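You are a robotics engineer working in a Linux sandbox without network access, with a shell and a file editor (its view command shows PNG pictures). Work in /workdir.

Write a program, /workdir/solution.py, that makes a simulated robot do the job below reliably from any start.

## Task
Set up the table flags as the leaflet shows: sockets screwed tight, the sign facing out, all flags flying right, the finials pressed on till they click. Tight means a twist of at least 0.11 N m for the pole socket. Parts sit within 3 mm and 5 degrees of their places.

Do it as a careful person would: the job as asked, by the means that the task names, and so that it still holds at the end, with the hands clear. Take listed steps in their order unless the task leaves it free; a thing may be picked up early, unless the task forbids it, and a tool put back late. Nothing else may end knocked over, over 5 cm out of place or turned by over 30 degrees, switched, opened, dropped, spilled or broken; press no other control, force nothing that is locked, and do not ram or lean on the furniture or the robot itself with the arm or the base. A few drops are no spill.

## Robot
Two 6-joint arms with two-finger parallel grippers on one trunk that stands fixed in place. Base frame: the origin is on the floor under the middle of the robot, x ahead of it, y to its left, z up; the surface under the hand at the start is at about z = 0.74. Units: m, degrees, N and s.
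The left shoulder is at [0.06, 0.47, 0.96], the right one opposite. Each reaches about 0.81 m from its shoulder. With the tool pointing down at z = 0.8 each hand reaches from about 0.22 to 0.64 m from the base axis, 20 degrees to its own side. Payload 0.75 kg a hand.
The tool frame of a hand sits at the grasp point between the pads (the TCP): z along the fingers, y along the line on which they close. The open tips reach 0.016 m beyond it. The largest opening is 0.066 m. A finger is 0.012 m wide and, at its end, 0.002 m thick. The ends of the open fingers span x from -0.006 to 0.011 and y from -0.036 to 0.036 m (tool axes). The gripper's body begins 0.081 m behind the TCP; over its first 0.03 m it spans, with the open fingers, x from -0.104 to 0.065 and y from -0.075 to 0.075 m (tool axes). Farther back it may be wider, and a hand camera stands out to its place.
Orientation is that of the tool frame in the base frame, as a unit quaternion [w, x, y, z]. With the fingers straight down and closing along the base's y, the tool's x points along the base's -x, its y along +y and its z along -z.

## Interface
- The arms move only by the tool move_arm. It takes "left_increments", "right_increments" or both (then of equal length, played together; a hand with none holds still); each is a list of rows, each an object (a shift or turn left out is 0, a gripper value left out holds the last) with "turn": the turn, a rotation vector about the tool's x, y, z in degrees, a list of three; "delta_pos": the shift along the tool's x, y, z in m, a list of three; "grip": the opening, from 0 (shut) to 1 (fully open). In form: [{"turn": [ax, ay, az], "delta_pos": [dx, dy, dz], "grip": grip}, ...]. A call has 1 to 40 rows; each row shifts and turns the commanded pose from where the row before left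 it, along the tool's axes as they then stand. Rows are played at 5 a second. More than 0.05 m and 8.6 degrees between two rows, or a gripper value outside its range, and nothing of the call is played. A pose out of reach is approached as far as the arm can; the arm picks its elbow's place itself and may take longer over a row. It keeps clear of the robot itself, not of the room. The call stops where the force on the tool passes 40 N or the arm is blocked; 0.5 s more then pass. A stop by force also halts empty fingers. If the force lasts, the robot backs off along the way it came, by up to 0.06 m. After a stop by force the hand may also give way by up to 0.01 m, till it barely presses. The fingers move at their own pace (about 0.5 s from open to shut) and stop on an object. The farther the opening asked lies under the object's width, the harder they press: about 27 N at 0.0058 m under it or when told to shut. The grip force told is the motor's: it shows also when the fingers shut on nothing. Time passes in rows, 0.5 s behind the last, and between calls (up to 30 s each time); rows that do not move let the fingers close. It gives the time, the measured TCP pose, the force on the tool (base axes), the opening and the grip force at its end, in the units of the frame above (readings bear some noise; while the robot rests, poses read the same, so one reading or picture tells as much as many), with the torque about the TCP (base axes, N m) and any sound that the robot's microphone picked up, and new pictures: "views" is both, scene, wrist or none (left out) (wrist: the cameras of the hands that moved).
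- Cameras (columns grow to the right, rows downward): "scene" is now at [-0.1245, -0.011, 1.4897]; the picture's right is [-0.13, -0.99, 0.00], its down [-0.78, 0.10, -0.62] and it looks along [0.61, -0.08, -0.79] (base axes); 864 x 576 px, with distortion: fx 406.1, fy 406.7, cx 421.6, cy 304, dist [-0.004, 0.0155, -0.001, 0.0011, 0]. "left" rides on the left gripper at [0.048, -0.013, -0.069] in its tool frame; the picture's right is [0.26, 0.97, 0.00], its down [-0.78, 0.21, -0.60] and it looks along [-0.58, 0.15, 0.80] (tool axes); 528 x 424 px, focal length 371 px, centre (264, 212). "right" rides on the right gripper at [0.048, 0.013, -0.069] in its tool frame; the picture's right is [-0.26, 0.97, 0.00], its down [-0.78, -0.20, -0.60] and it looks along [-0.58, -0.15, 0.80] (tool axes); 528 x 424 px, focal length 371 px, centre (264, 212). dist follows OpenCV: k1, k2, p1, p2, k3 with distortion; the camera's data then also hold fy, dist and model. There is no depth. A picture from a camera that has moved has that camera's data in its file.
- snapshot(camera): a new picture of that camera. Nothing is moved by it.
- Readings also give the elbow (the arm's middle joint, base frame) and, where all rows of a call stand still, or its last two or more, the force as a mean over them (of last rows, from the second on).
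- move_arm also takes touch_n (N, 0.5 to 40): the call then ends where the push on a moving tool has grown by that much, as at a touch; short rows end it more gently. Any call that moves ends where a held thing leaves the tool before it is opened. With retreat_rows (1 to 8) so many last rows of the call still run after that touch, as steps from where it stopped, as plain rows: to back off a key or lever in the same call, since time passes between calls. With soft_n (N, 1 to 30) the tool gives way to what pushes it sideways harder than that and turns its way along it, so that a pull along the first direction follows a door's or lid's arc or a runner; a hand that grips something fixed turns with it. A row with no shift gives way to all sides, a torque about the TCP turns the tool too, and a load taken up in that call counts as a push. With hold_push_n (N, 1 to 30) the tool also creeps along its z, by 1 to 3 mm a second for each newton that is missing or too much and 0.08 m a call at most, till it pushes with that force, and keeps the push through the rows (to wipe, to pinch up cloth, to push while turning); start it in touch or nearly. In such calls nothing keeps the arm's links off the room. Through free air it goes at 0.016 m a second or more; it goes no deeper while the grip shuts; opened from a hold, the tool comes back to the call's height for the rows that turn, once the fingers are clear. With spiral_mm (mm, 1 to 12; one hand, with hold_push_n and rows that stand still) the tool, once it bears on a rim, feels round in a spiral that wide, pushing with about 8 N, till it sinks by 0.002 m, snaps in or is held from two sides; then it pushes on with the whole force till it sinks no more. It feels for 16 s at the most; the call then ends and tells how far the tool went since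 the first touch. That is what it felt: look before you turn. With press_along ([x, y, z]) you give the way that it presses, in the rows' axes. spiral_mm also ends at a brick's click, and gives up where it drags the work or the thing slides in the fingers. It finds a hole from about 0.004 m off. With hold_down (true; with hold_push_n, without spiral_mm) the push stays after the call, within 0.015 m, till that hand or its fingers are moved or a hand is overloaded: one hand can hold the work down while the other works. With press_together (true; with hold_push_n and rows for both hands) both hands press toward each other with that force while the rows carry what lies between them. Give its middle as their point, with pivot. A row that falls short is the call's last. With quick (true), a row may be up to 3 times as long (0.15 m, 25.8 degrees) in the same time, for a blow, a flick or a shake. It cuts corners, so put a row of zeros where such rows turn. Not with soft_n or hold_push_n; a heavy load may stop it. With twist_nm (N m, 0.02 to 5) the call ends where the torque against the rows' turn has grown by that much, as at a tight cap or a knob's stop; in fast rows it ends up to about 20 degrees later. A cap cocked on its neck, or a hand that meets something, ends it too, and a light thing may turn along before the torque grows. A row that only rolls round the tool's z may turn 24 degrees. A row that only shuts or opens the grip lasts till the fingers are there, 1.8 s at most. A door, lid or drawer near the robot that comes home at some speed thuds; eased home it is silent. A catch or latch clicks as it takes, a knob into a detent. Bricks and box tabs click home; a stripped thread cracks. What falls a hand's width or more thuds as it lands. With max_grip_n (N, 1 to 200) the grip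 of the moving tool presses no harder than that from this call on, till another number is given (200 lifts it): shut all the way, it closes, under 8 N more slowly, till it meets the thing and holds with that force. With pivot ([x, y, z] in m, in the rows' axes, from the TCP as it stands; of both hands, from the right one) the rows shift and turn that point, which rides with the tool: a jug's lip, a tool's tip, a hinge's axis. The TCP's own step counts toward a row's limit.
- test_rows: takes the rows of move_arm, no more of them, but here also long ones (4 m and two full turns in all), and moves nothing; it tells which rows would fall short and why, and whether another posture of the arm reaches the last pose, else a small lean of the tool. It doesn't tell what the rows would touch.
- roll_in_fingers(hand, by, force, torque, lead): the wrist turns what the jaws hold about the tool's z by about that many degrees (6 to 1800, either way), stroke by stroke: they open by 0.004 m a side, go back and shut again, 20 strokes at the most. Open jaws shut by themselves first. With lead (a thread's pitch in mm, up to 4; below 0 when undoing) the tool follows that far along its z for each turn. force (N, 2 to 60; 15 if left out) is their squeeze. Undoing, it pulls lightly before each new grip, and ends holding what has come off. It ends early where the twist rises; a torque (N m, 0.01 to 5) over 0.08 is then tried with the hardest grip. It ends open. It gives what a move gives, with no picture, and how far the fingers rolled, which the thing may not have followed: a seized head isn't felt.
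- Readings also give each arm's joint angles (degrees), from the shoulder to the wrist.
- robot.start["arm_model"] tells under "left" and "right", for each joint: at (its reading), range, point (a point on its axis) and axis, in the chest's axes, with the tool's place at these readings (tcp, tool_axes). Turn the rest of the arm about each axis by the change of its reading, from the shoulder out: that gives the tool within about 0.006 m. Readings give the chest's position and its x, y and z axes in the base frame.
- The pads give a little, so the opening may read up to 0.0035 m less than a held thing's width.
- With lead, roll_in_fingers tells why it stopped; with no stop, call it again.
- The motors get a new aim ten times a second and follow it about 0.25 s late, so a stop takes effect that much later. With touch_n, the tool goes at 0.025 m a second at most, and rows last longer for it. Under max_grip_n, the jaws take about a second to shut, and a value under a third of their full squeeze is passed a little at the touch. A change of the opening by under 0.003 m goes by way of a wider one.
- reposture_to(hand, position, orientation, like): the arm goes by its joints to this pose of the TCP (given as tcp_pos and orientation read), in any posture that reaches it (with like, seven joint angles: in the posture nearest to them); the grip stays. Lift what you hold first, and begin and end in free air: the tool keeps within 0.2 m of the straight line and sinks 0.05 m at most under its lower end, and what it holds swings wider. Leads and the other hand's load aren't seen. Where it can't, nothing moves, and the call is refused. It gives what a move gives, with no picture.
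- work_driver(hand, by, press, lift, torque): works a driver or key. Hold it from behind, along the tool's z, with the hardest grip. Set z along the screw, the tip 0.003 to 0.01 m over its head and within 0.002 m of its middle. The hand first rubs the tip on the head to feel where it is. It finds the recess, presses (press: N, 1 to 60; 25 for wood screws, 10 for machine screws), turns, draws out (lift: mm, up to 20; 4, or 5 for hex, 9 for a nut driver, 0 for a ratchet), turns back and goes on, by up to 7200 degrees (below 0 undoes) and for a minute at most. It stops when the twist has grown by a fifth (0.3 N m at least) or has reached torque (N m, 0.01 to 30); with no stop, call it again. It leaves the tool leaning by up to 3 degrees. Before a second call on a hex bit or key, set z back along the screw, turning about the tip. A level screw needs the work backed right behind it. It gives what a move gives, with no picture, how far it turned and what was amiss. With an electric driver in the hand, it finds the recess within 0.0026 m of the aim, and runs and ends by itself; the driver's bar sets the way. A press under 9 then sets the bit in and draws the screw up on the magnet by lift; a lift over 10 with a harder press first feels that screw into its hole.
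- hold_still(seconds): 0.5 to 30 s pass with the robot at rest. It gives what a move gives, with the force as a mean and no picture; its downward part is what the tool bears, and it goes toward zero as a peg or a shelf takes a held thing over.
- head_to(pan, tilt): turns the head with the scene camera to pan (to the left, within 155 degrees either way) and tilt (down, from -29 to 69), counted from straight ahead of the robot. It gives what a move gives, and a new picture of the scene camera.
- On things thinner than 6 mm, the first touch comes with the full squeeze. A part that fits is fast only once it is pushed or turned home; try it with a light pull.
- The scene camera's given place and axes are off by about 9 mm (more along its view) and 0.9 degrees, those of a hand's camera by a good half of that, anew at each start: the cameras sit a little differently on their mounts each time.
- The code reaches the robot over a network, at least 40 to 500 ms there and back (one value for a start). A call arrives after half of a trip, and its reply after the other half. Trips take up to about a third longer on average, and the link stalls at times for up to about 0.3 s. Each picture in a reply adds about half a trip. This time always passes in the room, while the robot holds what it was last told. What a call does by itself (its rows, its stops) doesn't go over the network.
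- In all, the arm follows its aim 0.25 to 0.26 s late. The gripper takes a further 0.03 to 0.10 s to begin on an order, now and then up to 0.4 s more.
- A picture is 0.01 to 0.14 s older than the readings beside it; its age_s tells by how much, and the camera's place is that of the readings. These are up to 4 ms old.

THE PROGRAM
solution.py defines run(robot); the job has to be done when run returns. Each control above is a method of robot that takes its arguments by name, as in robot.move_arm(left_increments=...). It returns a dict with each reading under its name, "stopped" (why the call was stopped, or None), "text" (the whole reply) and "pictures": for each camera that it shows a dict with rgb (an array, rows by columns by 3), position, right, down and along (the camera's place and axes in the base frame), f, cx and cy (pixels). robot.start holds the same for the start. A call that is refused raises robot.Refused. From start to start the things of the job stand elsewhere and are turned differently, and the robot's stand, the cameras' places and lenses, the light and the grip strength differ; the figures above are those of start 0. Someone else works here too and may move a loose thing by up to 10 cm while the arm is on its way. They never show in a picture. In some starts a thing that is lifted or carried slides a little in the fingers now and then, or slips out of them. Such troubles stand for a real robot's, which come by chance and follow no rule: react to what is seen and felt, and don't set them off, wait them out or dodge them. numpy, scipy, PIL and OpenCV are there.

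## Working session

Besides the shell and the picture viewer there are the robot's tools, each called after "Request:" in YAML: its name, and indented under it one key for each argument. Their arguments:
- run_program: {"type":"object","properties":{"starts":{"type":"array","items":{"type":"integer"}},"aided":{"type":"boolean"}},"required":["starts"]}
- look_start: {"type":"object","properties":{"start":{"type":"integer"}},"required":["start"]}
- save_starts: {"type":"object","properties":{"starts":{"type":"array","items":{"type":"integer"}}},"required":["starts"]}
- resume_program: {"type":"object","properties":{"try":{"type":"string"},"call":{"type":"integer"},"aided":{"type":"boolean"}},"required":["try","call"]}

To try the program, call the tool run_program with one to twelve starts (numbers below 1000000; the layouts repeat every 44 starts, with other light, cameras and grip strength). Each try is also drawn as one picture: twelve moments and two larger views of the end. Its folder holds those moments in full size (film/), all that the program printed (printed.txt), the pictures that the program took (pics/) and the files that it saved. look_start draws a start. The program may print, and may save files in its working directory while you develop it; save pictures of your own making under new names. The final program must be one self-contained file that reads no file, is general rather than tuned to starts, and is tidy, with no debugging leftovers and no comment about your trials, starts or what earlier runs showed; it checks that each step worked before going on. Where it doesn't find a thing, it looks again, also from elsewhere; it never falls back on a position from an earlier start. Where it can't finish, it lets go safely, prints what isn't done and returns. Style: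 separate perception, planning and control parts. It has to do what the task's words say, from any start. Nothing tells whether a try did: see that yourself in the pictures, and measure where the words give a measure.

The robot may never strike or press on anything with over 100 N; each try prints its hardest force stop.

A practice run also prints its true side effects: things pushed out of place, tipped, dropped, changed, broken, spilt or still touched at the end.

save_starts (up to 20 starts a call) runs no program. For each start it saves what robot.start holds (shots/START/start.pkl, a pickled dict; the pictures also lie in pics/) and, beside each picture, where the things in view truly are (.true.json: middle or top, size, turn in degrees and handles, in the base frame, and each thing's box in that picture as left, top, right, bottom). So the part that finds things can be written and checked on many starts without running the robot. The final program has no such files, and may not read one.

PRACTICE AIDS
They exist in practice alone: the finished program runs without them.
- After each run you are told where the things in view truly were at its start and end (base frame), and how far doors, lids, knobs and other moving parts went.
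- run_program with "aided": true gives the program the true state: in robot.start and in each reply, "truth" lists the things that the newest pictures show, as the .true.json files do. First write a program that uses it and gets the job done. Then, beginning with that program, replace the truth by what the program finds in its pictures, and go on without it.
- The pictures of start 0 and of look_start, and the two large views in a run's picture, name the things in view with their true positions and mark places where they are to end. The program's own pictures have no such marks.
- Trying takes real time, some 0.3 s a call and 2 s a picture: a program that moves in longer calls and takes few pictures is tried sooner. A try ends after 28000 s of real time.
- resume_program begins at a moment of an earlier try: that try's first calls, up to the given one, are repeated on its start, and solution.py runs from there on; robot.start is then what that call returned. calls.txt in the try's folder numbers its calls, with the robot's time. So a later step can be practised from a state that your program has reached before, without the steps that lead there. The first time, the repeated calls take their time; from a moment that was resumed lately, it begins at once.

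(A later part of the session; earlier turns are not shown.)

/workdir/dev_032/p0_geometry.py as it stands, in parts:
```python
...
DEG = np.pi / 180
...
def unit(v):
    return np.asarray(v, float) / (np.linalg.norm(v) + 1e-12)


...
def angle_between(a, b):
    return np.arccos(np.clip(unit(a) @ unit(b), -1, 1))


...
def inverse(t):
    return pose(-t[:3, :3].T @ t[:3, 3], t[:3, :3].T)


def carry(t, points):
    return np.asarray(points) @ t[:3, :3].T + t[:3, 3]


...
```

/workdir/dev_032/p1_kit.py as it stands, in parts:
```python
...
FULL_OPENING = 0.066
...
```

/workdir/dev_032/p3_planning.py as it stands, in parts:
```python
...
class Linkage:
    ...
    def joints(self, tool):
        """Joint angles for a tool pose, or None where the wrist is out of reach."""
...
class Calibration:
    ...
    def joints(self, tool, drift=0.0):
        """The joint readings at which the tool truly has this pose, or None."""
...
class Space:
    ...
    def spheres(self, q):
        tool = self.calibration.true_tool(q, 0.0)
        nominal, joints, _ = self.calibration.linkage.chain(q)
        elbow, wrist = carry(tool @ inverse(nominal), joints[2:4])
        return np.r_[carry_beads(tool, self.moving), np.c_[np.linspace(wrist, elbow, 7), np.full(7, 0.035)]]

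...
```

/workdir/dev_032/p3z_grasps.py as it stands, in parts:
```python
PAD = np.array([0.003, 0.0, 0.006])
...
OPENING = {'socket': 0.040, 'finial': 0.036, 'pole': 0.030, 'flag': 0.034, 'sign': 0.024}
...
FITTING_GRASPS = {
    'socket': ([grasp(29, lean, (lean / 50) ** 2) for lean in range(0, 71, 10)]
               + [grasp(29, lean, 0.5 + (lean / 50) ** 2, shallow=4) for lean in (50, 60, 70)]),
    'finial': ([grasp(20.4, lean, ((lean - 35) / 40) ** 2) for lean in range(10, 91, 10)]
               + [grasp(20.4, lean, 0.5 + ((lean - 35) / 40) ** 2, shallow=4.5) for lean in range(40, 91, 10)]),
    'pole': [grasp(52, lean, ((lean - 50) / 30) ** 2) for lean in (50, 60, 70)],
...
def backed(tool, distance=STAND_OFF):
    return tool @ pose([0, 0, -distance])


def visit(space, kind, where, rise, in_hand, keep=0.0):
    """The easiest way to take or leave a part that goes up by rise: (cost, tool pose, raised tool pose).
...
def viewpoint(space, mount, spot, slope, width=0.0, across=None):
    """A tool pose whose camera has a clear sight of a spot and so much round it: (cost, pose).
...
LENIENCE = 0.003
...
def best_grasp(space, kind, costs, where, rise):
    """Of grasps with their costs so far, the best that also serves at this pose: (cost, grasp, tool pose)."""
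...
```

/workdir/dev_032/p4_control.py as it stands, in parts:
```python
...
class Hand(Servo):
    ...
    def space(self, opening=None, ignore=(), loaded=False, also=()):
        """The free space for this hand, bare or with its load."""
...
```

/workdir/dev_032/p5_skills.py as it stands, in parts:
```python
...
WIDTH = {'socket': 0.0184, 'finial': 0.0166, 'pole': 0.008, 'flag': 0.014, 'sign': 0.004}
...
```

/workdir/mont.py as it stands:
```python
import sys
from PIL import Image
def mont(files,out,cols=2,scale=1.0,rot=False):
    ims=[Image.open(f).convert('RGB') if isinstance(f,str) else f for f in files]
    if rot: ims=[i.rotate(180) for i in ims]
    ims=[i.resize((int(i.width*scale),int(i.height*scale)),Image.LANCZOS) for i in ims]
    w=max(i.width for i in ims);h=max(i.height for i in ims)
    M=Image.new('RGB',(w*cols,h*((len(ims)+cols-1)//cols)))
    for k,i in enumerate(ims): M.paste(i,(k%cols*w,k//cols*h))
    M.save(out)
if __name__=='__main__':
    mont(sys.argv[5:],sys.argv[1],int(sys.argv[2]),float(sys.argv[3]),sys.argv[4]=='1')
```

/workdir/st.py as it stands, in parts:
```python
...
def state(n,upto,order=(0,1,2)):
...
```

```bash
cd /workdir && for d in runs/032_* runs/031_*; do echo "== $d"; awk '/STEP putting the (left|middle|right) flag/{p=1; printf "\n%s: ",$4; f=0} /STEP pressing the right/{p=0} p&&/^plan flag 0.0/{f=1; printf "%s ",$4} p&&f==1&&/held/{match($0,/pad \[[^]]*\]/); printf "%s ", substr($0,RSTART,RLENGTH); f=2} p&&/^    depth/{printf "d%s ",$2} p&&/side step/{printf "SS "}' $d/dev.txt | tr '\n' '|' | tr -s ' '; echo; done
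```

```text
== runs/032_start47
|right: right pad [ 0.9 0.7 59.9] SS d82.5 |middle: left pad [ 0.6 -0.1 27.2] SS d82.7 |left: left pad [ 0.8 1.6 44.3] SS d82.9 
== runs/032_start48
|right: right pad [ 1. 0.7 59. ] SS d82.5 |middle: right pad [ 0.7 -0.1 62.5] SS d82.3 |left: left pad [ 0.6 1.2 42.9] SS d82.3 
== runs/032_start50
|right: right pad [ 1.1 -0.1 60.4] SS d82.5 |middle: right pad [ 1.1 0.5 61.1] SS d83.0 |left: left pad [ 0.2 0.9 43.7] SS d-1.6 SS d-1.3 d-1.8 d-2.6 d-1.8 d-1.9 d-1.9 d-2.0 |left: left pad [ 0.2 1.3 43.6] d-1.1 SS d88.8 d31.7 d28.6 d88.6 d88.6 d88.0 d89.9 |left: left pad [-0. 1.9 43. ] SS d82.8 
== runs/032_start51
|right: right pad [ 1.1 1.6 60.8] SS d82.9 |middle: right pad [ 0.9 -0.6 64. ] SS d82.3 |left: left pad [ 1.1 2.3 44.1] SS d0.1 SS d-0.5 d-0.5 d-0.5 d-0.6 d-0.7 d-0.5 d-0.8 |left: left pad [ 1. 2.3 44.2] SS d81.9 
== runs/032_start53
|right: right pad [ 0.7 2.2 58.3] SS d82.3 |middle: right pad [ 0.4 -0. 64.9] SS d82.5 |left: right pad [ 0.6 -0.1 62.1] SS d82.5 
== runs/032_start54
|right: right pad [ 0.6 2. 57.7] SS d82.3 |middle: right pad [ 0.5 -0.5 63.1] SS d82.5 |left: left pad [-2. -9.7 49. ] SS d-0.4 SS d-0.4 d-0.4 d-0.8 d38.2 d-0.6 d-0.4 d-0.9 |left: left pad [ -3.1 -11. 50.1] d-0.3 d-0.6 d38.7 d-0.3 d38.6 d-0.5 d-0.2 d-0.9 |left: left pad [-3. -9.5 49. ] d81.8 
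== runs/032_start57
|right: right pad [ 0.7 2.2 58. ] SS d82.3 |middle: right pad [ 0.6 -0.4 63.4] SS d83.1 |left: right pad [ 0.7 1.4 61.8] SS d81.8 
== runs/032_start59
|right: right pad [ 0.8 1.7 58.4] SS d82.5 |middle: right pad [ 0.6 0.4 62.1] SS d82.5 |left: left pad [ 0.7 1.6 44.5] SS d83.5 
== runs/032_start67
|right: right pad [ 0.5 3.8 64. ] SS d82.3 |middle: right pad [ 0.6 -0.1 62.9] SS d82.1 |left: left pad [-0.1 -1.3 45.8] SS d-0.5 SS d-0.2 d-0.8 d-1.0 d-0.8 d-1.3 d-0.6 d-0.9 |left: left pad [-0.3 -1.4 45.7] SS d83.5 
== runs/032_start84
|right: right pad [ 0.6 -0.1 60.8] SS d83.3 |middle: left pad [ 1.1 -0.9 29.7] SS d82.5 |left: left pad [ 0.6 -0.7 46.3] SS d82.9 
== runs/032_start85
|right: right pad [ 0.5 0.1 61. ] SS d83.0 |middle: right pad [ 0.6 0.5 61.7] SS d82.9 |left: left pad [ 0.7 0.9 43.9] SS d83.0 
== runs/032_start86
|right: right pad [ 0.6 -0.6 60.4] SS d82.6 |middle: left pad [-0.1 0.5 32.7] SS d82.0 |left: left pad [-1.1 1.7 28.8] SS d83.1 
== runs/031_start47

== runs/031_start48

== runs/031_start49
|right: right pad [ 0.7 0.6 58.4] d83.0 |middle: right pad [ 0.6 0.1 63. ] d82.6 |left: left pad [ 1. -1.5 33.2] d82.2 
== runs/031_start50
|right: right pad [ 1.3 0.5 61.4] d83.1 |middle: right pad [ 1.2 -0.4 62.4] d81.9 |left: left pad [ 0.2 1.2 43.7] d-1.0 d-1.1 d-0.7 d-1.2 d-0.6 d-0.6 |left: left pad [ 0.2 1.4 43.6] d-1.3 d-1.0 d-1.4 d-0.7 d-1.3 d-1.1 |left: left pad [-0.2 3.3 42.6] d81.5 
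== runs/031_start54

== runs/031_start58
|right: right pad [ 1.2 2.9 66. ] d81.6 |middle: left pad [-1.4 2.1 30.2] d82.4 |left: left pad [ 0.5 -0.1 45.2] d-0.4 d-0.6 d-1.1 d82.8 
== runs/031_start65
|right: right pad [ 1. 2.1 58.7] d82.3 |middle: right pad [ 0.9 -0.9 62.4] d83.4 |left: right pad [ 0.9 -0.6 60.3] d82.1 
== runs/031_start70
|right: right pad [ 0.9 0.6 60.5] d82.0 |middle: left pad [-0. 0.5 27.8] d83.1 |left: left pad [ 0.1 -0.3 30.6] d83.1 
== runs/031_start75
|right: right pad [ 1. 1.6 58.9] d83.1 |middle: right pad [ 0.6 -0.5 62.3] d82.6 |left: left pad [ 0.6 -0.5 44.3] d82.5 
== runs/031_start85
|right: right pad [ 0.6 0.9 59.5] d82.6 |middle: right pad [ 0.5 -0.2 61.8] d82.5 |left: left pad [ 1.3 2.8 41.5] d-1.1 d-0.9 d-1.0 d-1.2 d-1.1 d-1.4 |left: left pad [ 1.4 5.3 41.6] d82.7 
== runs/031_start86

== runs/031_start87
|right: right pad [ 0.9 0.4 59.5] d82.5 |middle: right pad [ 0.8 -0. 62.5] d83.1 |left: left pad [ 0.4 2.4 43.8] d83.0 
```

```bash
cd /workdir && for s in 54 50; do echo == $s; awk '/STEP putting the left flag/{p=1} /STEP pressing the right/{p=0} p' runs/032_start$s/dev.txt | grep -v sink | grep -v "find pole 0.00" | cut -c1-175 | head -42; done; python3 mont.py v/a.png 4 0.6 0 runs/032_start54/dbg/$(awk '/STEP putting the left flag/{p=1} p&&/^l look/{print $3; exit}' runs/032_start54/dev.txt)_*.jpg
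```

```text
== 54
STEP putting the left flag on 814 1311.5
stock fl1 fi1 fi4 fi2 plinth []
plan flag 3.2 right [-112.9  -58.6  860. ]
r look 163 c822 sup 0.55/61 inn [ 0.4 -1.1  0.1] 0.5
    find flag 0.77/269 moved [ 2.6 -2.1  1.4] c [ -48.6 -319.4  785.3] tilt 1.0 T [ -50 -318  784] -90 0
r look 164 c824 sup 0.60/48 inn [ 0.2 -0.4  0. ] 0.1
    find flag 0.74/313 moved [ 0.2 -0.7  0. ] c [ -48.5 -320.1  785.3] tilt 1.2 T [ -50 -318  784] -90 0
    opening 0.7 33.5
r look 165 c828 sup 0.00/0 inn [-0.1 -0.3 -0.3] 0.1 held 0.88/106 pad [  0.  -80.7  57.1] c [ -49.7 -320.   819.6] tilt 1.0 T [ -51 -318  818] -89 0
plan flag 3.1 right [-112.9  -58.6  860. ]
r look 166 c831 sup 0.96/47 inn [ 0.1 -0.1  0. ] 0.2 held 0.79/106 pad [  0.  -80.7  57.1] c [-132.1 -108.4  893.9] tilt 0.5 T [-129 -107  892] -110 1
l look 167 c834 sup 0.00/0 inn [-0.1  0.2 -0. ] 0.1
    find flag 0.85/170 moved [ 2.3 -3.4 -0.6] c [-130.2 -112.4  892.2] tilt 1.0 T [-129 -105  892] -110 1
l look 168 c836 sup 0.00/0 inn [0.7 1.5 0.3] 0.4
    find flag 0.84/216 moved [0.6 1.1 1.1] c [-129.7 -111.5  893. ] tilt 1.2 T [-129 -105  893] -110 1
    opening 11.5 33.0
l look 169 c842 sup 0.00/0 inn [ 0.2 -0.1 -0. ] 0.1 held 0.71/167 pad [-1.9 -5.5 47.1] c [-126.2 -105.2  891.3] tilt 0.8 T [-128 -105  892] -110 1
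plan flag 0.0 left False
l look 170 c848 sup 0.00/0 inn [-0.1  0.  -0. ] 0.0 held 0.58/181 pad [-2.  -9.7 49. ] c [  73.7   78.7 1011.4] tilt 0.3 T [  74   72 1013] -90 1
l look 171 c852 sup 0.00/0 inn [-0.9 -0.4 -0.5] 0.1 held 0.57/180 pad [-2.  -9.6 49. ] c [  73.4   79.  1012.2] tilt 0.6 T [  73   73 1014] -90 1
    side step [-10.6 116.6   0. ]
l look 172 c855 sup 0.00/0 inn [-0.1 -0.3 -0.1] 0.0 held 0.56/182 pad [-1.9 -9.4 48.8] c [  63.4  194.  1011.6] tilt 0.4 T [  64  188 1013] -90 1
    find pole 0.75/20 moved [ 0.7 -0.1  0.1] c [ 75.  124.8 876.1] tilt 0.2 T [ 74 124 876] -109 0
    aim step [ 1.8 -0.1 -1.4] [ 0.4 -0.   0.2] miss [-11.  121.7   9.1] [-0.3 -0.3 -0.6] sd [1.9 2.6 1.5]
l look 173 c857 sup 0.00/0 inn [-0.1  0.4  0.1] 0.1 held 0.53/192 pad [-2.3 -9.6 49. ] c [  74.8   79.6 1012.7] tilt 0.7 T [  73   73 1014] -90 1
r look 174 c858 sup 0.00/0 inn [-0.7 -0.2  0.7] 0.2
    find pole 0.89/123 moved [ 1.  -0.   1.3] c [ 75.1 124.7 877.3] tilt 0.2 T [ 74 124 876] -109 0
    find flag 0.84/218 moved [-6.2 -7.1  2.7] c [  69.6   72.  1016.3] tilt 1.9 T [  73   73 1015] -90 1
    aim step [ 0.7  6.1 -2.2] [ 0.4 -2.1 -0. ] miss [-2.7  1.2 13.6] [-0.3  1.8 -0.4] sd [2.3 0.6 0.4]
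l look 175 c861 sup 0.00/0 inn [ 0.2 -0.2  0. ] 0.1 held 0.55/191 pad [ -2.4 -10.5  49.6] c [  76.    80.3 1003. ] tilt 3.2 T [  74   73 1006] -90 1
r look 176 c862 sup 0.00/0 inn [-0.2 -0.1  0.2] 0.0
    find pole 0.88/123 moved [ 1.1 -0.1  1.5] c [ 75.2 124.6 877.5] tilt 0.2 T [ 74 124 876] -109 0
    find flag 0.87/242 moved [-6.3 -0.4 -0.1] c [  69.7   71.8 1008. ] tilt 0.7 T [  74   73 1006] -90 1
    aim step [ 2.5 -0.3  0.7] [-0.1 -0.5 -0. ] miss [-2.7  0.6  5. ] [-0.2  0.7 -0.6] sd [2.9 0.7 0.4]
l look 177 c864 sup 0.00/0 inn [0.1 0.1 0. ] 0.0 held 0.56/195 pad [ -2.9 -11.2  50.3] c [ 80.4  81.5 999.4] tilt 5.8 T [  76   73 1004] -90 1
r look 178 c865 sup 0.00/0 inn [ 0.1 -0.  -0.1] 0.1
    find pole 0.87/125 moved [ 1.  -0.   1.6] c [ 75.  124.6 877.6] tilt 0.2 T [ 74 124 876] -109 0
    find flag 0.89/242 moved [-3.8 -0.6  0.3] c [  71.8   71.3 1006.5] tilt 0.8 T [  77   72 1005] -90 1
    aim step [1.8 0.4 0.2] [ 0.1 -0.6 -0. ] miss [-2.  -0.   3.7] [-0.1  0.8 -0.7] sd [3.3 0.8 0.4]
l look 179 c870 sup 0.00/0 inn [-0.1 -0.  -0. ] 0.1 held 0.56/193 pad [ -2.8 -10.5  49.7] c [  81.6   80.7 1000.9] tilt 4.9 T [  78   73 1004] -90 2
r look 180 c871 sup 0.00/0 inn [-0.1 -0.1  0.3] 0.0
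    find pole 0.86/124 moved [ 1.1 -0.1  1.6] c [ 75.1 124.6 877.6] tilt 0.2 T [ 74 124 876] -109 0
== 50
STEP putting the left flag on 911 1342.3
stock fl2 fi4 fi2 fi1 plinth []
plan flag 3.0 right [-171.9  -16.3  860. ]
r look 155 c919 sup 0.74/68 inn [-0.1  0.4 -0.1] 0.2
    find flag 0.87/269 moved [ 4.4 -0.3 -0.6] c [ -44.5 -319.2  783.2] tilt 0.8 T [ -50 -318  784] -90 0
r look 156 c921 sup 0.77/50 inn [0.2 0.1 0.2] 0.1
    find flag 0.83/314 moved [-0.2  0.   0. ] c [ -44.6 -319.2  783.1] tilt 0.8 T [ -50 -318  784] -90 0
    opening 0.5 30.2
r look 157 c925 sup 0.00/0 inn [ 0.  -0.1 -0.2] 0.0 held 0.98/108 pad [  0.  -80.5  56.9] c [ -46.3 -319.6  817.4] tilt 0.5 T [ -52 -318  817] -90 0
plan flag 2.9 right [-171.9  -16.3  860. ]
r look 158 c928 sup 1.00/17 inn [-0.1  0.  -0.2] 0.0 held 0.97/107 pad [  0.  -80.5  56.9] c [-189.2  -66.2  895.5] tilt 0.2 T [-190  -64  896] -111 0
l look 159 c931 sup 0.00/0 inn [ 0.1 -0.1  0.1] 0.0
    find flag 0.94/130 moved [ 3.5  4.6 -0.2] c [-185.8  -61.5  895.5] tilt 0.2 T [-190  -63  898] -111 0
l look 160 c933 sup 0.00/0 inn [-0.1  0.2  0.1] 0.0
    find flag 0.91/166 moved [-0.1  0.7 -0.2] c [-185.9  -60.8  895.3] tilt 0.1 T [-189  -62  899] -111 0
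    opening 12.8 30.1
l look 161 c938 sup 0.00/0 inn [ 0.3 -0.1  0.2] 0.1 held 0.83/160 pad [ 0.4 -0.9 44.3] c [-185.2  -59.1  890.4] tilt 5.3 T [-189  -63  899] -111 0
plan flag 0.0 left False
l look 162 c944 sup 0.00/0 inn [-0.1 -0.  -0.1] 0.0 held 0.96/148 pad [ 0.2  0.9 43.7] c [  77.3   74.5 1018.6] tilt 3.8 T [  78   70 1021] -90 5
l look 163 c947 sup 0.00/0 inn [0.1 0.2 0.2] 0.1 held 0.97/146 pad [ 0.2  1.3 43.6] c [  77.5   73.9 1019. ] tilt 4.3 T [  79   70 1021] -90 5
    side step [-40.6  79.7   0. ]
l look 164 c950 sup 0.00/0 inn [ 1.6 -1.2 -0.4] 0.3 held 0.96/144 pad [ 0.2  1.4 43.5] c [  35.8  153.5 1012.5] tilt 3.8 T [  38  150 1014] -90 5
    find pole 0.77/31 moved [ 5.5 -0.3  2.9] c [ 81.2 125.8 878.9] tilt 1.3 T [ 75 124 876] -160 0
    aim step [9.3 2.1 4.6] [-0.7  0.5  0.3] miss [-46.4  76.3   6.2] [-3.  -1.   0.1] sd [1.5 2.7 1.3]
l look 165 c952 sup 0.00/0 inn [-0.3  0.3  0. ] 0.1 held 0.98/145 pad [ 0.2  1.4 43.6] c [  76.4   73.  1015.9] tilt 4.6 T [  77   70 1017] -90 5
r look 166 c953 sup 0.00/0 inn [-0.4  0.6  0.2] 0.1
    find pole 0.86/125 moved [-0.5 -2.2  1.1] c [ 73.2 122.8 877.1] tilt 0.2 T [ 75 124 876] -160 0
    find flag 0.94/250 moved [ 5.2 -1.6  4. ] c [  73.8   67.8 1018.7] tilt 5.5 T [  77   69 1017] -90 5
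    aim step [-2.   2.3 -4.2] [ 1.7 -1.7  0.2] miss [-4.  -6.2 12.6] [-4.8  1.1  0.1] sd [2.  0.5 0.4]
l look 167 c960 sup 0.00/0 inn [-0.2 -0.  -0.1] 0.1 held 0.90/145 pad [ 0.2  1.4 43.6] c [  78.2   76.6 1007.5] tilt 1.1 T [  80   73 1009] -91 1
r look 168 c961 sup 0.00/0 inn [-0.1  0.2  0.5] 0.1
    find pole 0.89/125 moved [-0.3 -2.1  1.3] c [ 73.4 122.8 877.3] tilt 0.2 T [ 75 124 876] -160 0
    find flag 0.96/249 moved [ 3.9  0.5 -0.3] c [  76.8   71.3 1010.8] tilt 0.8 T [  80   73 1009] -91 1
    aim step [-0.8  0.2 -0.1] [ 0.2 -0.4 -0. ] miss [-0.5  0.3  8.7] [-0.2  0.3 -0.2] sd [2.  0.5 0.4]
l look 169 c963 sup 0.00/0 inn [ 0.5 -0.1  0.2] 0.2 held 0.91/145 pad [ 0.2  1.3 43.6] c [  78.8   76.5 1000.1] tilt 0.9 T [  80   73 1001] -91 0
r look 170 c964 sup 0.00/0 inn [0.1 0.1 0.1] 0.0
    find pole 0.86/118 moved [ 1.  -1.9  0.2] c [ 75.  123.1 876.2] tilt 0.1 T [ 75 124 876] -160 0
    find flag 0.93/255 moved [ 1.6  0.5 -0.2] c [  77.3   71.1 1002.9] tilt 0.5 T [  80   73 1001] -91 0
    aim step [-0.3 -0.2 -0. ] [-0.2  0.   0. ] miss [0.3 0.2 1.9] [-0.   0.4 -0.2] sd [2.1 0.5 0.7]
    depth -1.6
l look 171 c970 sup 0.00/0 inn [-0.4 -0.  -0.1] 0.0 held 0.88/145 pad [ 0.2  1.3 43.6] c [  78.7   77.7 1006.1] tilt 2.2 T [  80   74 1007] -91 1
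    side step [-39.9  50.1   0. ]
```

```bash
cd /workdir && cat st.py t_side.py sub.py; ./build.sh >/dev/null; cat build.sh; ls runs/032_start54/*.pkl | xargs -n1 basename | tr '\n' ' '
```

```text
from off import *
import sys
def state(n,upto,order=(0,1,2)):
    r,B,parts,L,R,T=load(n); hands=[L,R]
    for h in hands: h.q=h.calibration.joints(h.home)
    fitted={}
    seq=[('socket',k) for k in range(3)]+[('sign',1)]+[('pole',k) for k in range(3)]+[('flag',k) for k in order]+[('finial',k) for k in range(3)]
    for kind,k in seq:
        bearer={'socket':lambda:Part('stud',pose(STUDS[k])),'sign':lambda:Part('slot',pose(SLOT)),'pole':lambda:fitted['socket',k],'flag':lambda:fitted['pole',k],'finial':lambda:Part('mast',fitted['flag',k].pose)}[kind]()
        j=JOINTS[kind]; seat=mouth_of(bearer.kind,bearer.pose)@pose(-j.depth*UP)
        part=sorted([p for p in parts if p.kind==kind and not p.fitted and (kind!='flag' or p.colour==FLAG_COLOURS[k])],key=lambda p:p.foot[1])[0]
        if (kind,k)==upto: return hands,part,seat,j.rise,parts
        part.pose,part.fitted=seat,True; fitted[kind,k]=part
        if kind=='flag':
            pole=fitted['pole',k]; pole.pose=pose(pole.foot,turn([POLE_LEAN,0,0])); part.pose=pole.pose@pose(COLLAR*UP)
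if __name__=='__main__':
  for n in (5,43,8):
    hands,part,seat,rise,parts=state(n,('flag',1))
    print('start',n)
    for height,lean,head in [(30,40,-90+o) for o in (-15,0,15,30,40,55)]+[(35,60,-90+o) for o in (-15,0,15,30,40,55)]+[(45,70,-90+o) for o in (0,30,40,55)]+[(60,l,90+o) for l in (10,20,30,45) for o in (-30,-20,-10,0)]:
        g=grasp(height,lean,0,head,short=abs(head+90)/13 if head<0 else 0); row=[]
        for h in hands:
            sp=h.space(OPENING['flag'],ignore=[part,h.other])
            row+= [visit(sp,'flag',part.pose,LIFT,g.in_hand)[0],visit(sp,'flag',seat,rise,g.in_hand)[0]]
        if np.isfinite(row[1]) or np.isfinite(row[3]): print(height,lean,head,np.round(row,1))
from st import *
for n in (10,21,0,19,1,5,43,6,14,8):
  for kind in ('pole','flag'):
    out=[]
    for k in range(3):
        hands,part,seat,rise,parts=state(n,(kind,k))
        best=min(((best_grasp(h.space(OPENING[kind],ignore=[part,h.other]),kind,dict.fromkeys(FITTING_GRASPS[kind],0.0),seat,rise),h) for h in hands),key=lambda e:e[0][0])
        (cost,hold,tool),h=best
        h.load,h.in_hand=part,hold.in_hand; h.opening=WIDTH[kind]
        bearer=[p for p in parts if p.fitted and p.kind=={'pole':'socket','flag':'pole'}[kind]][k]
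        start=shifted(tool,(JOINTS[kind].depth+0.010)*UP); h.q=h.calibration.joints(start)
        v=View(h.robot.start['pictures'][h.side]); v.covers=[s.at(inverse(h.mount)) for s in h.finger_solids()]+[s.at(inverse(h.mount)@h.in_hand) for s in SHAPES[kind]]
        run=side_step(h.space(loaded=True),v,h.mount,start,bearer); run=None if run is None else [run]
        def seen(tool):
            c=inverse(tool@h.mount); return sum((cdist(p,[carry(c,bearer.top)])<0.045).sum() for _,p,_ in v.outline(bearer.solids(),c))
        out.append('%s pad %s seen %d -> %s'%(h.side[0],(carry(inverse(hold.in_hand),PAD)*1000).round()[2],seen(start),run and ((turn_z(-yaw_of(start))@(run[-1][:3,3]-start[:3,3])*1000).round()[:2].tolist(),int(seen(run[-1])))))
    print(n,kind,out)
def sub(f,a,b,n=1):
    f='/workdir/dev/'+f; s=open(f).read(); assert a in s,(f,a); open(f,'w').write(s.replace(a,b,n))
def cut(f,a,b,new):
    f='/workdir/dev/'+f; s=open(f).read(); i=s.index(a); j=s.index(b,i) if b else len(s); open(f,'w').write(s[:i]+new+s[j:])
#!/bin/bash
# build.sh [devtail...]: joins the parts into solution.py; lines ending in #dev are dropped from the clean build
cd /workdir; cat $(LC_ALL=C ls dev/p[0-8]*.py) > full.py; grep -v '#dev$' full.py > lib.py
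if [ -n "$1" ]; then cat full.py dev/devtools.py "$@" > solution.py; else cp lib.py solution.py; fi
python3 -c "import ast;ast.parse(open('solution.py').read());ast.parse(open('lib.py').read())"
ck_10_641.pkl ck_11_719.pkl ck_12_768.pkl ck_13_814.pkl ck_14_1173.pkl ck_15_1222.pkl ck_16_1349.pkl ck_17_1478.pkl ck_18_1499.pkl ck_19_1517.pkl ck_1_40.pkl ck_2_91.pkl ck_3_196.pkl ck_4_242.pkl ck_5_343.pkl ck_6_382.pkl ck_7_478.pkl ck_8_541.pkl ck_9_592.pkl fits.pkl plays.pkl 
```

```bash
cd /workdir && cat > t_tri.py <<'E'
from st import *
for n in (10,21,2,0,19,1,3,5,43,6,14,8):
  for kind in ('pole','flag','finial'):
    out=[]
    for k in range(3):
        hands,part,seat,rise,parts=state(n,(kind,k))
        best=min(((best_grasp(h.space(OPENING[kind],ignore=[part,h.other]),kind,dict.fromkeys(FITTING_GRASPS[kind],0.0),seat,rise),h) for h in hands),key=lambda e:e[0][0])
        (cost,hold,tool),h=best
        h.load,h.in_hand=part,hold.in_hand; h.opening=WIDTH[kind]
        bearer=[p for p in parts if p.fitted and p.kind=={'pole':'socket','flag':'pole','finial':'pole'}[kind]][k]
        raised=visit(h.space(OPENING[kind],ignore=[h.other]),kind,seat,rise,h.in_hand,-LENIENCE)[2]
        h.q=h.calibration.joints(raised); part.pose=h.held
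        o=h.other; space=o.space(FULL_OPENING,also=[h.spheres(t) for t in (tool,backed(tool))])
        across=bearer.top-carry(h.tool,h.mount[:3,3]); rays=[];s=''
        for slope in (18,30):
            c,t=viewpoint(space,o.mount,bearer.top,slope*DEG,0.0,across=across)
            if t is None: s+=' none'; break
            across=bearer.top-carry(t,o.mount[:3,3]); rays.append(unit(across)); s+=' (%.1f h%d e%d d%d)'%(c,np.arctan2(across[1],across[0])/DEG,-np.arcsin(rays[-1][2])/DEG,np.linalg.norm(across)*1000)
        out.append('%s%d%s <%s>'%(h.side[0],(carry(inverse(hold.in_hand),PAD)*1000).round()[2],s,len(rays)>1 and int(angle_between(*rays)/DEG)))
    print(n,kind[:2],' | '.join(out))
E
python3 t_tri.py
```

```text
10 po l52 (0.5 h72 e20 d179) (2.8 h2 e20 d289) <64> | l52 (3.8 h82 e20 d289) (5.9 h80 e35 d289) <14> | r52 (0.5 h-72 e20 d179) (2.8 h-2 e20 d289) <64>
10 fl r60 (0.6 h-12 e5 d179) (1.1 h-92 e20 d229) <78> | l30 (0.3 h42 e20 d179) (4.1 h0 e35 d289) <38> | l30 (0.3 h32 e20 d179) (4.3 h70 e35 d289) <36>
10 fi r20 (0.2 h-62 e20 d179) (3.4 h-12 e20 d229) <46> | r20 (0.2 h-52 e20 d179) (2.4 h7 e20 d229) <55> | l20 (0.2 h52 e20 d179) (3.5 h92 e20 d179) <37>
21 po r52 (3.3 h-32 e5 d229) (4.4 h-82 e20 d289) <50> | r52 (5.0 h-92 e20 d229) (6.8 h-92 e20 d229) <0> | l52 (3.2 h70 e35 d289) (5.7 h60 e35 d289) <8>
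21 fl r30 (11.3 h-22 e-8 d289) (9.4 h-82 e5 d289) <61> | r60 (0.8 h-22 e5 d179) (2.3 h-82 e20 d229) <59> | l30 (0.3 h32 e20 d179) (4.0 h0 e35 d229) <31>
21 fi r20 (1.4 h-62 e5 d229) (7.3 h-42 e5 d229) <19> | r20 (0.3 h-62 e20 d179) (4.3 h-22 e20 d229) <37> | l20 (0.2 h52 e20 d179) (2.7 h-17 e6 d229) <68>
2 po l52 (0.4 h72 e20 d179) (2.7 h12 e20 d229) <55> | r52 (0.4 h-82 e20 d179) (2.7 h-12 e20 d289) <64> | l52 (9.6 h62 e6 d289) (10.7 h62 e6 d289) <0>
2 fl r60 (0.5 h-22 e20 d179) (1.3 h-92 e20 d179) <64> | l30 (0.2 h42 e20 d179) (4.2 h21 e35 d229) <23> | l30 (0.6 h32 e6 d179) (4.6 h82 e6 d179) <49>
2 fi r20 (0.2 h-62 e20 d179) (2.7 h-2 e20 d229) <55> | r20 (0.2 h-52 e20 d179) (2.3 h7 e20 d229) <55> | l20 (0.6 h62 e20 d179) (4.6 h12 e6 d229) <50>
0 po r52 (4.1 h-32 e6 d289) (5.4 h-72 e20 d289) <41> | r52 (4.8 h-92 e20 d289) (6.5 h-82 e20 d229) <9> | l52 (2.3 h62 e5 d229) (4.2 h12 e20 d289) <51>
0 fl r30 (11.5 h-22 e-8 d289) (10.3 h-82 e6 d289) <61> | r60 (0.8 h-22 e6 d179) (3.3 h-72 e20 d229) <50> | l30 (0.2 h22 e20 d179) (3.6 h71 e35 d289) <44>
0 fi r20 (2.2 h-72 e6 d289) (6.6 h-32 e6 d289) <39> | r20 (0.8 h-62 e20 d229) (4.6 h-12 e6 d229) <50> | r20 (0.3 h-62 e20 d179) (2.2 h-2 e20 d229) <55>
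19 po r52 (7.5 h-22 e5 d289) (4.5 h-82 e5 d289) <59> | r52 (2.9 h-92 e20 d229) (6.0 h-62 e20 d289) <27> | r52 (0.4 h-82 e20 d179) (2.7 h-12 e20 d289) <64>
19 fl r30 (11.0 h-12 e-8 d289) (8.6 h-82 e5 d289) <71> | r60 (0.3 h-32 e20 d179) (3.3 h-82 e20 d229) <46> | l30 (0.2 h22 e20 d179) (3.6 h71 e35 d289) <44>
19 fi r20 (1.1 h-62 e5 d229) (6.4 h-32 e5 d229) <29> | r20 (0.2 h-62 e20 d179) (3.5 h-12 e20 d229) <46> | l20 (0.2 h52 e20 d179) (3.1 h2 e20 d229) <46>
1 po r52 (4.7 h-92 e20 d229) (6.3 h-82 e20 d229) <9> | l52 (2.0 h82 e20 d289) (2.5 h22 e20 d229) <55> | l52 (8.5 h62 e5 d289) (9.7 h62 e5 d289) <0>
1 fl r60 (0.7 h-12 e5 d179) (2.1 h-82 e5 d179) <69> | l30 (0.2 h42 e20 d179) (3.7 h11 e35 d229) <31> | l30 (0.5 h32 e20 d179) (4.8 h62 e20 d229) <27>
1 fi r20 (0.5 h-52 e20 d179) (5.0 h-22 e20 d229) <27> | r20 (0.3 h-62 e20 d179) (2.2 h-2 e20 d229) <55> | l20 (0.6 h52 e20 d179) (4.8 h22 e20 d229) <27>
3 po l52 (0.4 h72 e20 d179) (2.7 h2 e20 d289) <64> | r52 (0.4 h-82 e20 d179) (2.7 h-12 e20 d289) <64> | l52 (3.2 h12 e6 d229) (3.5 h71 e35 d289) <60>
3 fl l30 (0.2 h32 e20 d179) (4.1 h-8 e35 d289) <38> | l30 (0.3 h42 e20 d179) (4.6 h51 e35 d229) <16> | l30 (0.6 h32 e6 d179) (5.1 h62 e20 d229) <32>
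3 fi r20 (0.2 h-62 e20 d179) (3.1 h-12 e20 d229) <46> | l20 (0.3 h62 e20 d179) (2.7 h-7 e6 d229) <68> | l20 (1.0 h62 e20 d229) (5.2 h12 e6 d229) <50>
5 po r52 none <False> | r52 (4.7 h-82 e20 d289) (6.6 h-62 e20 d289) <18> | l52 (2.0 h62 e5 d229) (4.2 h12 e20 d289) <51>
5 fl r30 (14.0 h-32 e-8 d289) (16.3 h-62 e-8 d289) <29> | r60 (0.5 h-42 e5 d179) (6.2 h-72 e20 d289) <32> | l35 (0.2 h22 e20 d179) (3.8 h82 e5 d179) <60>
5 fi r20 (2.5 h-62 e5 d289) (8.1 h-42 e5 d289) <19> | r20 (0.9 h-52 e5 d179) (6.3 h-22 e5 d229) <29> | r20 (0.3 h-62 e20 d179) (2.3 h-2 e20 d229) <55>
43 po r52 (7.4 h-82 e6 d289) (8.8 h-72 e6 d289) <9> | r52 (2.9 h-82 e20 d229) (6.1 h-52 e20 d289) <27> | r52 (0.4 h-82 e20 d179) (2.7 h-12 e20 d289) <64>
43 fl r60 (1.7 h-42 e6 d229) (7.4 h-62 e6 d229) <19> | r60 (0.6 h-52 e6 d179) (4.8 h-22 e20 d229) <33> | l35 (0.2 h22 e20 d179) (3.6 h82 e6 d179) <60>
43 fi r20 (1.9 h-62 e6 d229) (6.9 h-22 e6 d289) <39> | r20 (0.8 h-62 e20 d229) (4.1 h-22 e20 d229) <37> | l20 (0.4 h62 e20 d179) (2.6 h-7 e6 d229) <68>
6 po r52 (6.0 h-82 e20 d289) (7.1 h-72 e20 d289) <9> | r52 (0.6 h-82 e20 d179) (3.3 h-22 e20 d289) <55> | l52 (0.3 h12 e20 d179) (2.9 h70 e35 d289) <53>
6 fl r60 (1.1 h-22 e6 d229) (4.5 h-82 e6 d289) <59> | l30 (0.3 h42 e20 d179) (4.2 h0 e35 d289) <38> | l30 (0.4 h32 e20 d179) (4.8 h62 e20 d229) <27>
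6 fi r20 (1.1 h-62 e6 d229) (5.5 h-22 e6 d229) <39> | r20 (0.3 h-62 e20 d179) (3.1 h-12 e20 d229) <46> | l20 (0.5 h62 e20 d179) (3.2 h12 e20 d229) <46>
14 po r52 (1.1 h-12 e5 d179) (2.3 h-72 e20 d229) <59> | r52 (0.3 h-82 e20 d179) (2.7 h-12 e20 d289) <64> | l52 (1.2 h12 e5 d179) (3.6 h71 e35 d289) <61>
14 fl r60 (0.5 h-42 e5 d139) (5.7 h-62 e20 d229) <24> | l30 (0.2 h32 e20 d179) (4.4 h82 e5 d179) <51> | l30 (0.9 h22 e5 d179) (4.2 h72 e20 d289) <50>
14 fi r20 (0.9 h-52 e5 d179) (5.4 h-12 e5 d229) <39> | r20 (0.2 h-52 e20 d179) (3.4 h7 e5 d229) <59> | l20 (0.8 h52 e20 d229) (5.4 h22 e20 d229) <28>
8 po r52 (6.1 h-62 e5 d229) (7.2 h-62 e20 d289) <14> | r52 (1.2 h-72 e20 d229) (4.2 h-22 e20 d289) <46> | l52 (0.3 h42 e20 d179) (4.8 h12 e20 d229) <27>
8 fl r62 (1.1 h-32 e5 d229) (6.5 h-72 e5 d289) <39> | l35 (0.4 h42 e20 d179) (4.2 h-7 e20 d289) <46> | l30 (0.6 h32 e5 d179) (5.4 h62 e20 d229) <32>
8 fi r20 (1.5 h-52 e5 d229) (7.2 h-32 e5 d229) <19> | r20 (0.6 h-52 e5 d179) (4.4 h-2 e5 d229) <49> | l20 (0.8 h52 e20 d229) (4.6 h2 e5 d229) <50>
```

```bash
cd /workdir && python3 mont.py v/a.png 3 0.7 0 runs/032_start50/dbg/164_*.jpg runs/032_start54/dbg/172_*.jpg runs/032_start86/dbg/$(awk '/STEP putting the left flag/{p=1} p&&/^l look/{n=$3} p&&/depth/{print n; exit}' runs/032_start86/dev.txt)_*.jpg;  awk '/STEP putting the left flag/{p=1} /STEP pressing the right/{p=0} p' runs/032_start86/dev.txt | grep -v sink | cut -c1-175 | sed -n 12,50p
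```

```text
l look 183 c1048 sup 0.92/178 inn [ 0.1 -0.2  0.3] 0.2
    find flag 0.92/233 moved [-0.1  3.  -0.9] c [-270.2  -61.4  895.3] tilt 0.3 T [-272  -61  898] -71 0
l look 184 c1050 sup 0.96/155 inn [ 0.  -0.8  0.8] 0.1
    find flag 0.94/275 moved [-0.6  0.2  0. ] c [-270.5  -61.2  895.3] tilt 0.2 T [-272  -61  898] -71 0
    opening 12.7 30.9
l look 185 c1055 sup 0.91/133 inn [-0.5 -0.2  0.6] 0.2 held 0.91/223 pad [-1.1  1.8 28.7] c [-269.5  -61.6  895.2] tilt 0.5 T [-272  -62  899] -71 0
plan flag 0.0 left False
l look 186 c1061 sup 0.00/0 inn [ 0.  -0.   0.1] 0.0 held 0.92/226 pad [-1.1  1.7 28.8] c [  75.6   71.9 1013. ] tilt 1.4 T [  73   70 1014] -92 0
l look 187 c1064 sup 0.00/0 inn [ 0.4 -0.4  0.6] 0.1 held 0.92/223 pad [-1.1  1.7 28.8] c [  75.6   71.4 1012.2] tilt 1.6 T [  73   70 1013] -92 0
    find pole 0.00/0 moved [0. 0. 0.] c [ 74. 125. 876.] tilt 0.0 T [ 73 123 876] -149 0
    side step [-29.6  12.3   0. ]
l look 188 c1067 sup 0.00/0 inn [ 0.8 -0.5 -0. ] 0.2 held 0.92/224 pad [-1.1  1.7 28.8] c [  46.6   83.9 1008.8] tilt 1.7 T [  43   83 1010] -92 0
    find pole 0.95/56 moved [ 0.2 -0.8  1. ] c [ 74.3 123.9 877. ] tilt 0.2 T [ 73 123 876] -149 0
    aim step [ 1.7 -0.9  2.2] [-0.  -0.4  0. ] miss [-29.6  13.5   8.3] [1.3 0.8 1.1] sd [1.2 1.3 0.7]
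l look 189 c1069 sup 0.00/0 inn [-0.2  0.9  0.7] 0.2 held 0.91/224 pad [-1.1  1.7 28.8] c [  76.    71.1 1006.9] tilt 2.0 T [  73   70 1008] -92 0
    find pole 0.96/16 moved [-0.2 -0.3  0.1] c [ 73.6 124.5 876.1] tilt 0.1 T [ 73 123 876] -149 0
    aim step [-2.   0.2 -0.6] [-0.1 -0.   0. ] miss [0.5 0.5 7.5] [1.5 1.1 1.1] sd [0.9 1.1 0.9]
r look 190 c1070 sup 0.00/0 inn [-0.5  0.2  0.3] 0.1
    find pole 0.90/113 moved [ 0.  -0.1  0.1] c [ 73.8 125.2 876.1] tilt 0.2 T [ 73 123 876] -149 0
    find flag 0.91/201 moved [-1.8 -3.1 -0.3] c [  71.7   70.2 1008.1] tilt 0.2 T [  73   70 1008] -92 0
    aim step [-0.9  1.2  0.9] [1.1 0.6 0.4] miss [ 1.3 -0.6  6.7] [0.4 0.4 1.1] sd [0.2 0.2 0.2]
l look 191 c1072 sup 0.00/0 inn [-0.   0.  -0.1] 0.0 held 0.91/225 pad [-1.1  1.7 28.8] c [  74.2   72.1 1002.1] tilt 1.8 T [  71   71 1003] -92 0
    find pole 0.98/10 moved [-0.1 -0.3  0. ] c [ 73.8 124.4 876. ] tilt 0.2 T [ 73 123 876] -149 0
r look 192 c1073 sup 0.00/0 inn [0.  0.4 0.1] 0.0
    find pole 0.88/113 moved [-0.2  0.2  0.1] c [ 73.6 125.5 876.1] tilt 0.2 T [ 73 123 876] -149 0
    find flag 0.93/215 moved [-3.  -1.7  1. ] c [  69.2   71.6 1003.5] tilt 0.3 T [  71   71 1003] -92 0
    aim step [ 0.1 -0.1 -0.5] [0.1 0.2 0. ] miss [-0.6  0.2  2.1] [0.1 0.3 1.2] sd [0.6 0.4 0.3]
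    depth 83.1
l look 193 c1086 sup 0.85/50 inn [ 0.7 -0.2 -0.1] 0.2
    find flag 0.93/224 moved [-0.2 -2.4 -1.5] c [ 71.2  68.9 915.7] tilt 2.2 T [ 70  68 916] -93 2
  seated flag [-0.2 -2.4 -0.5] [ 2.1 -0.7 -2.4]
```

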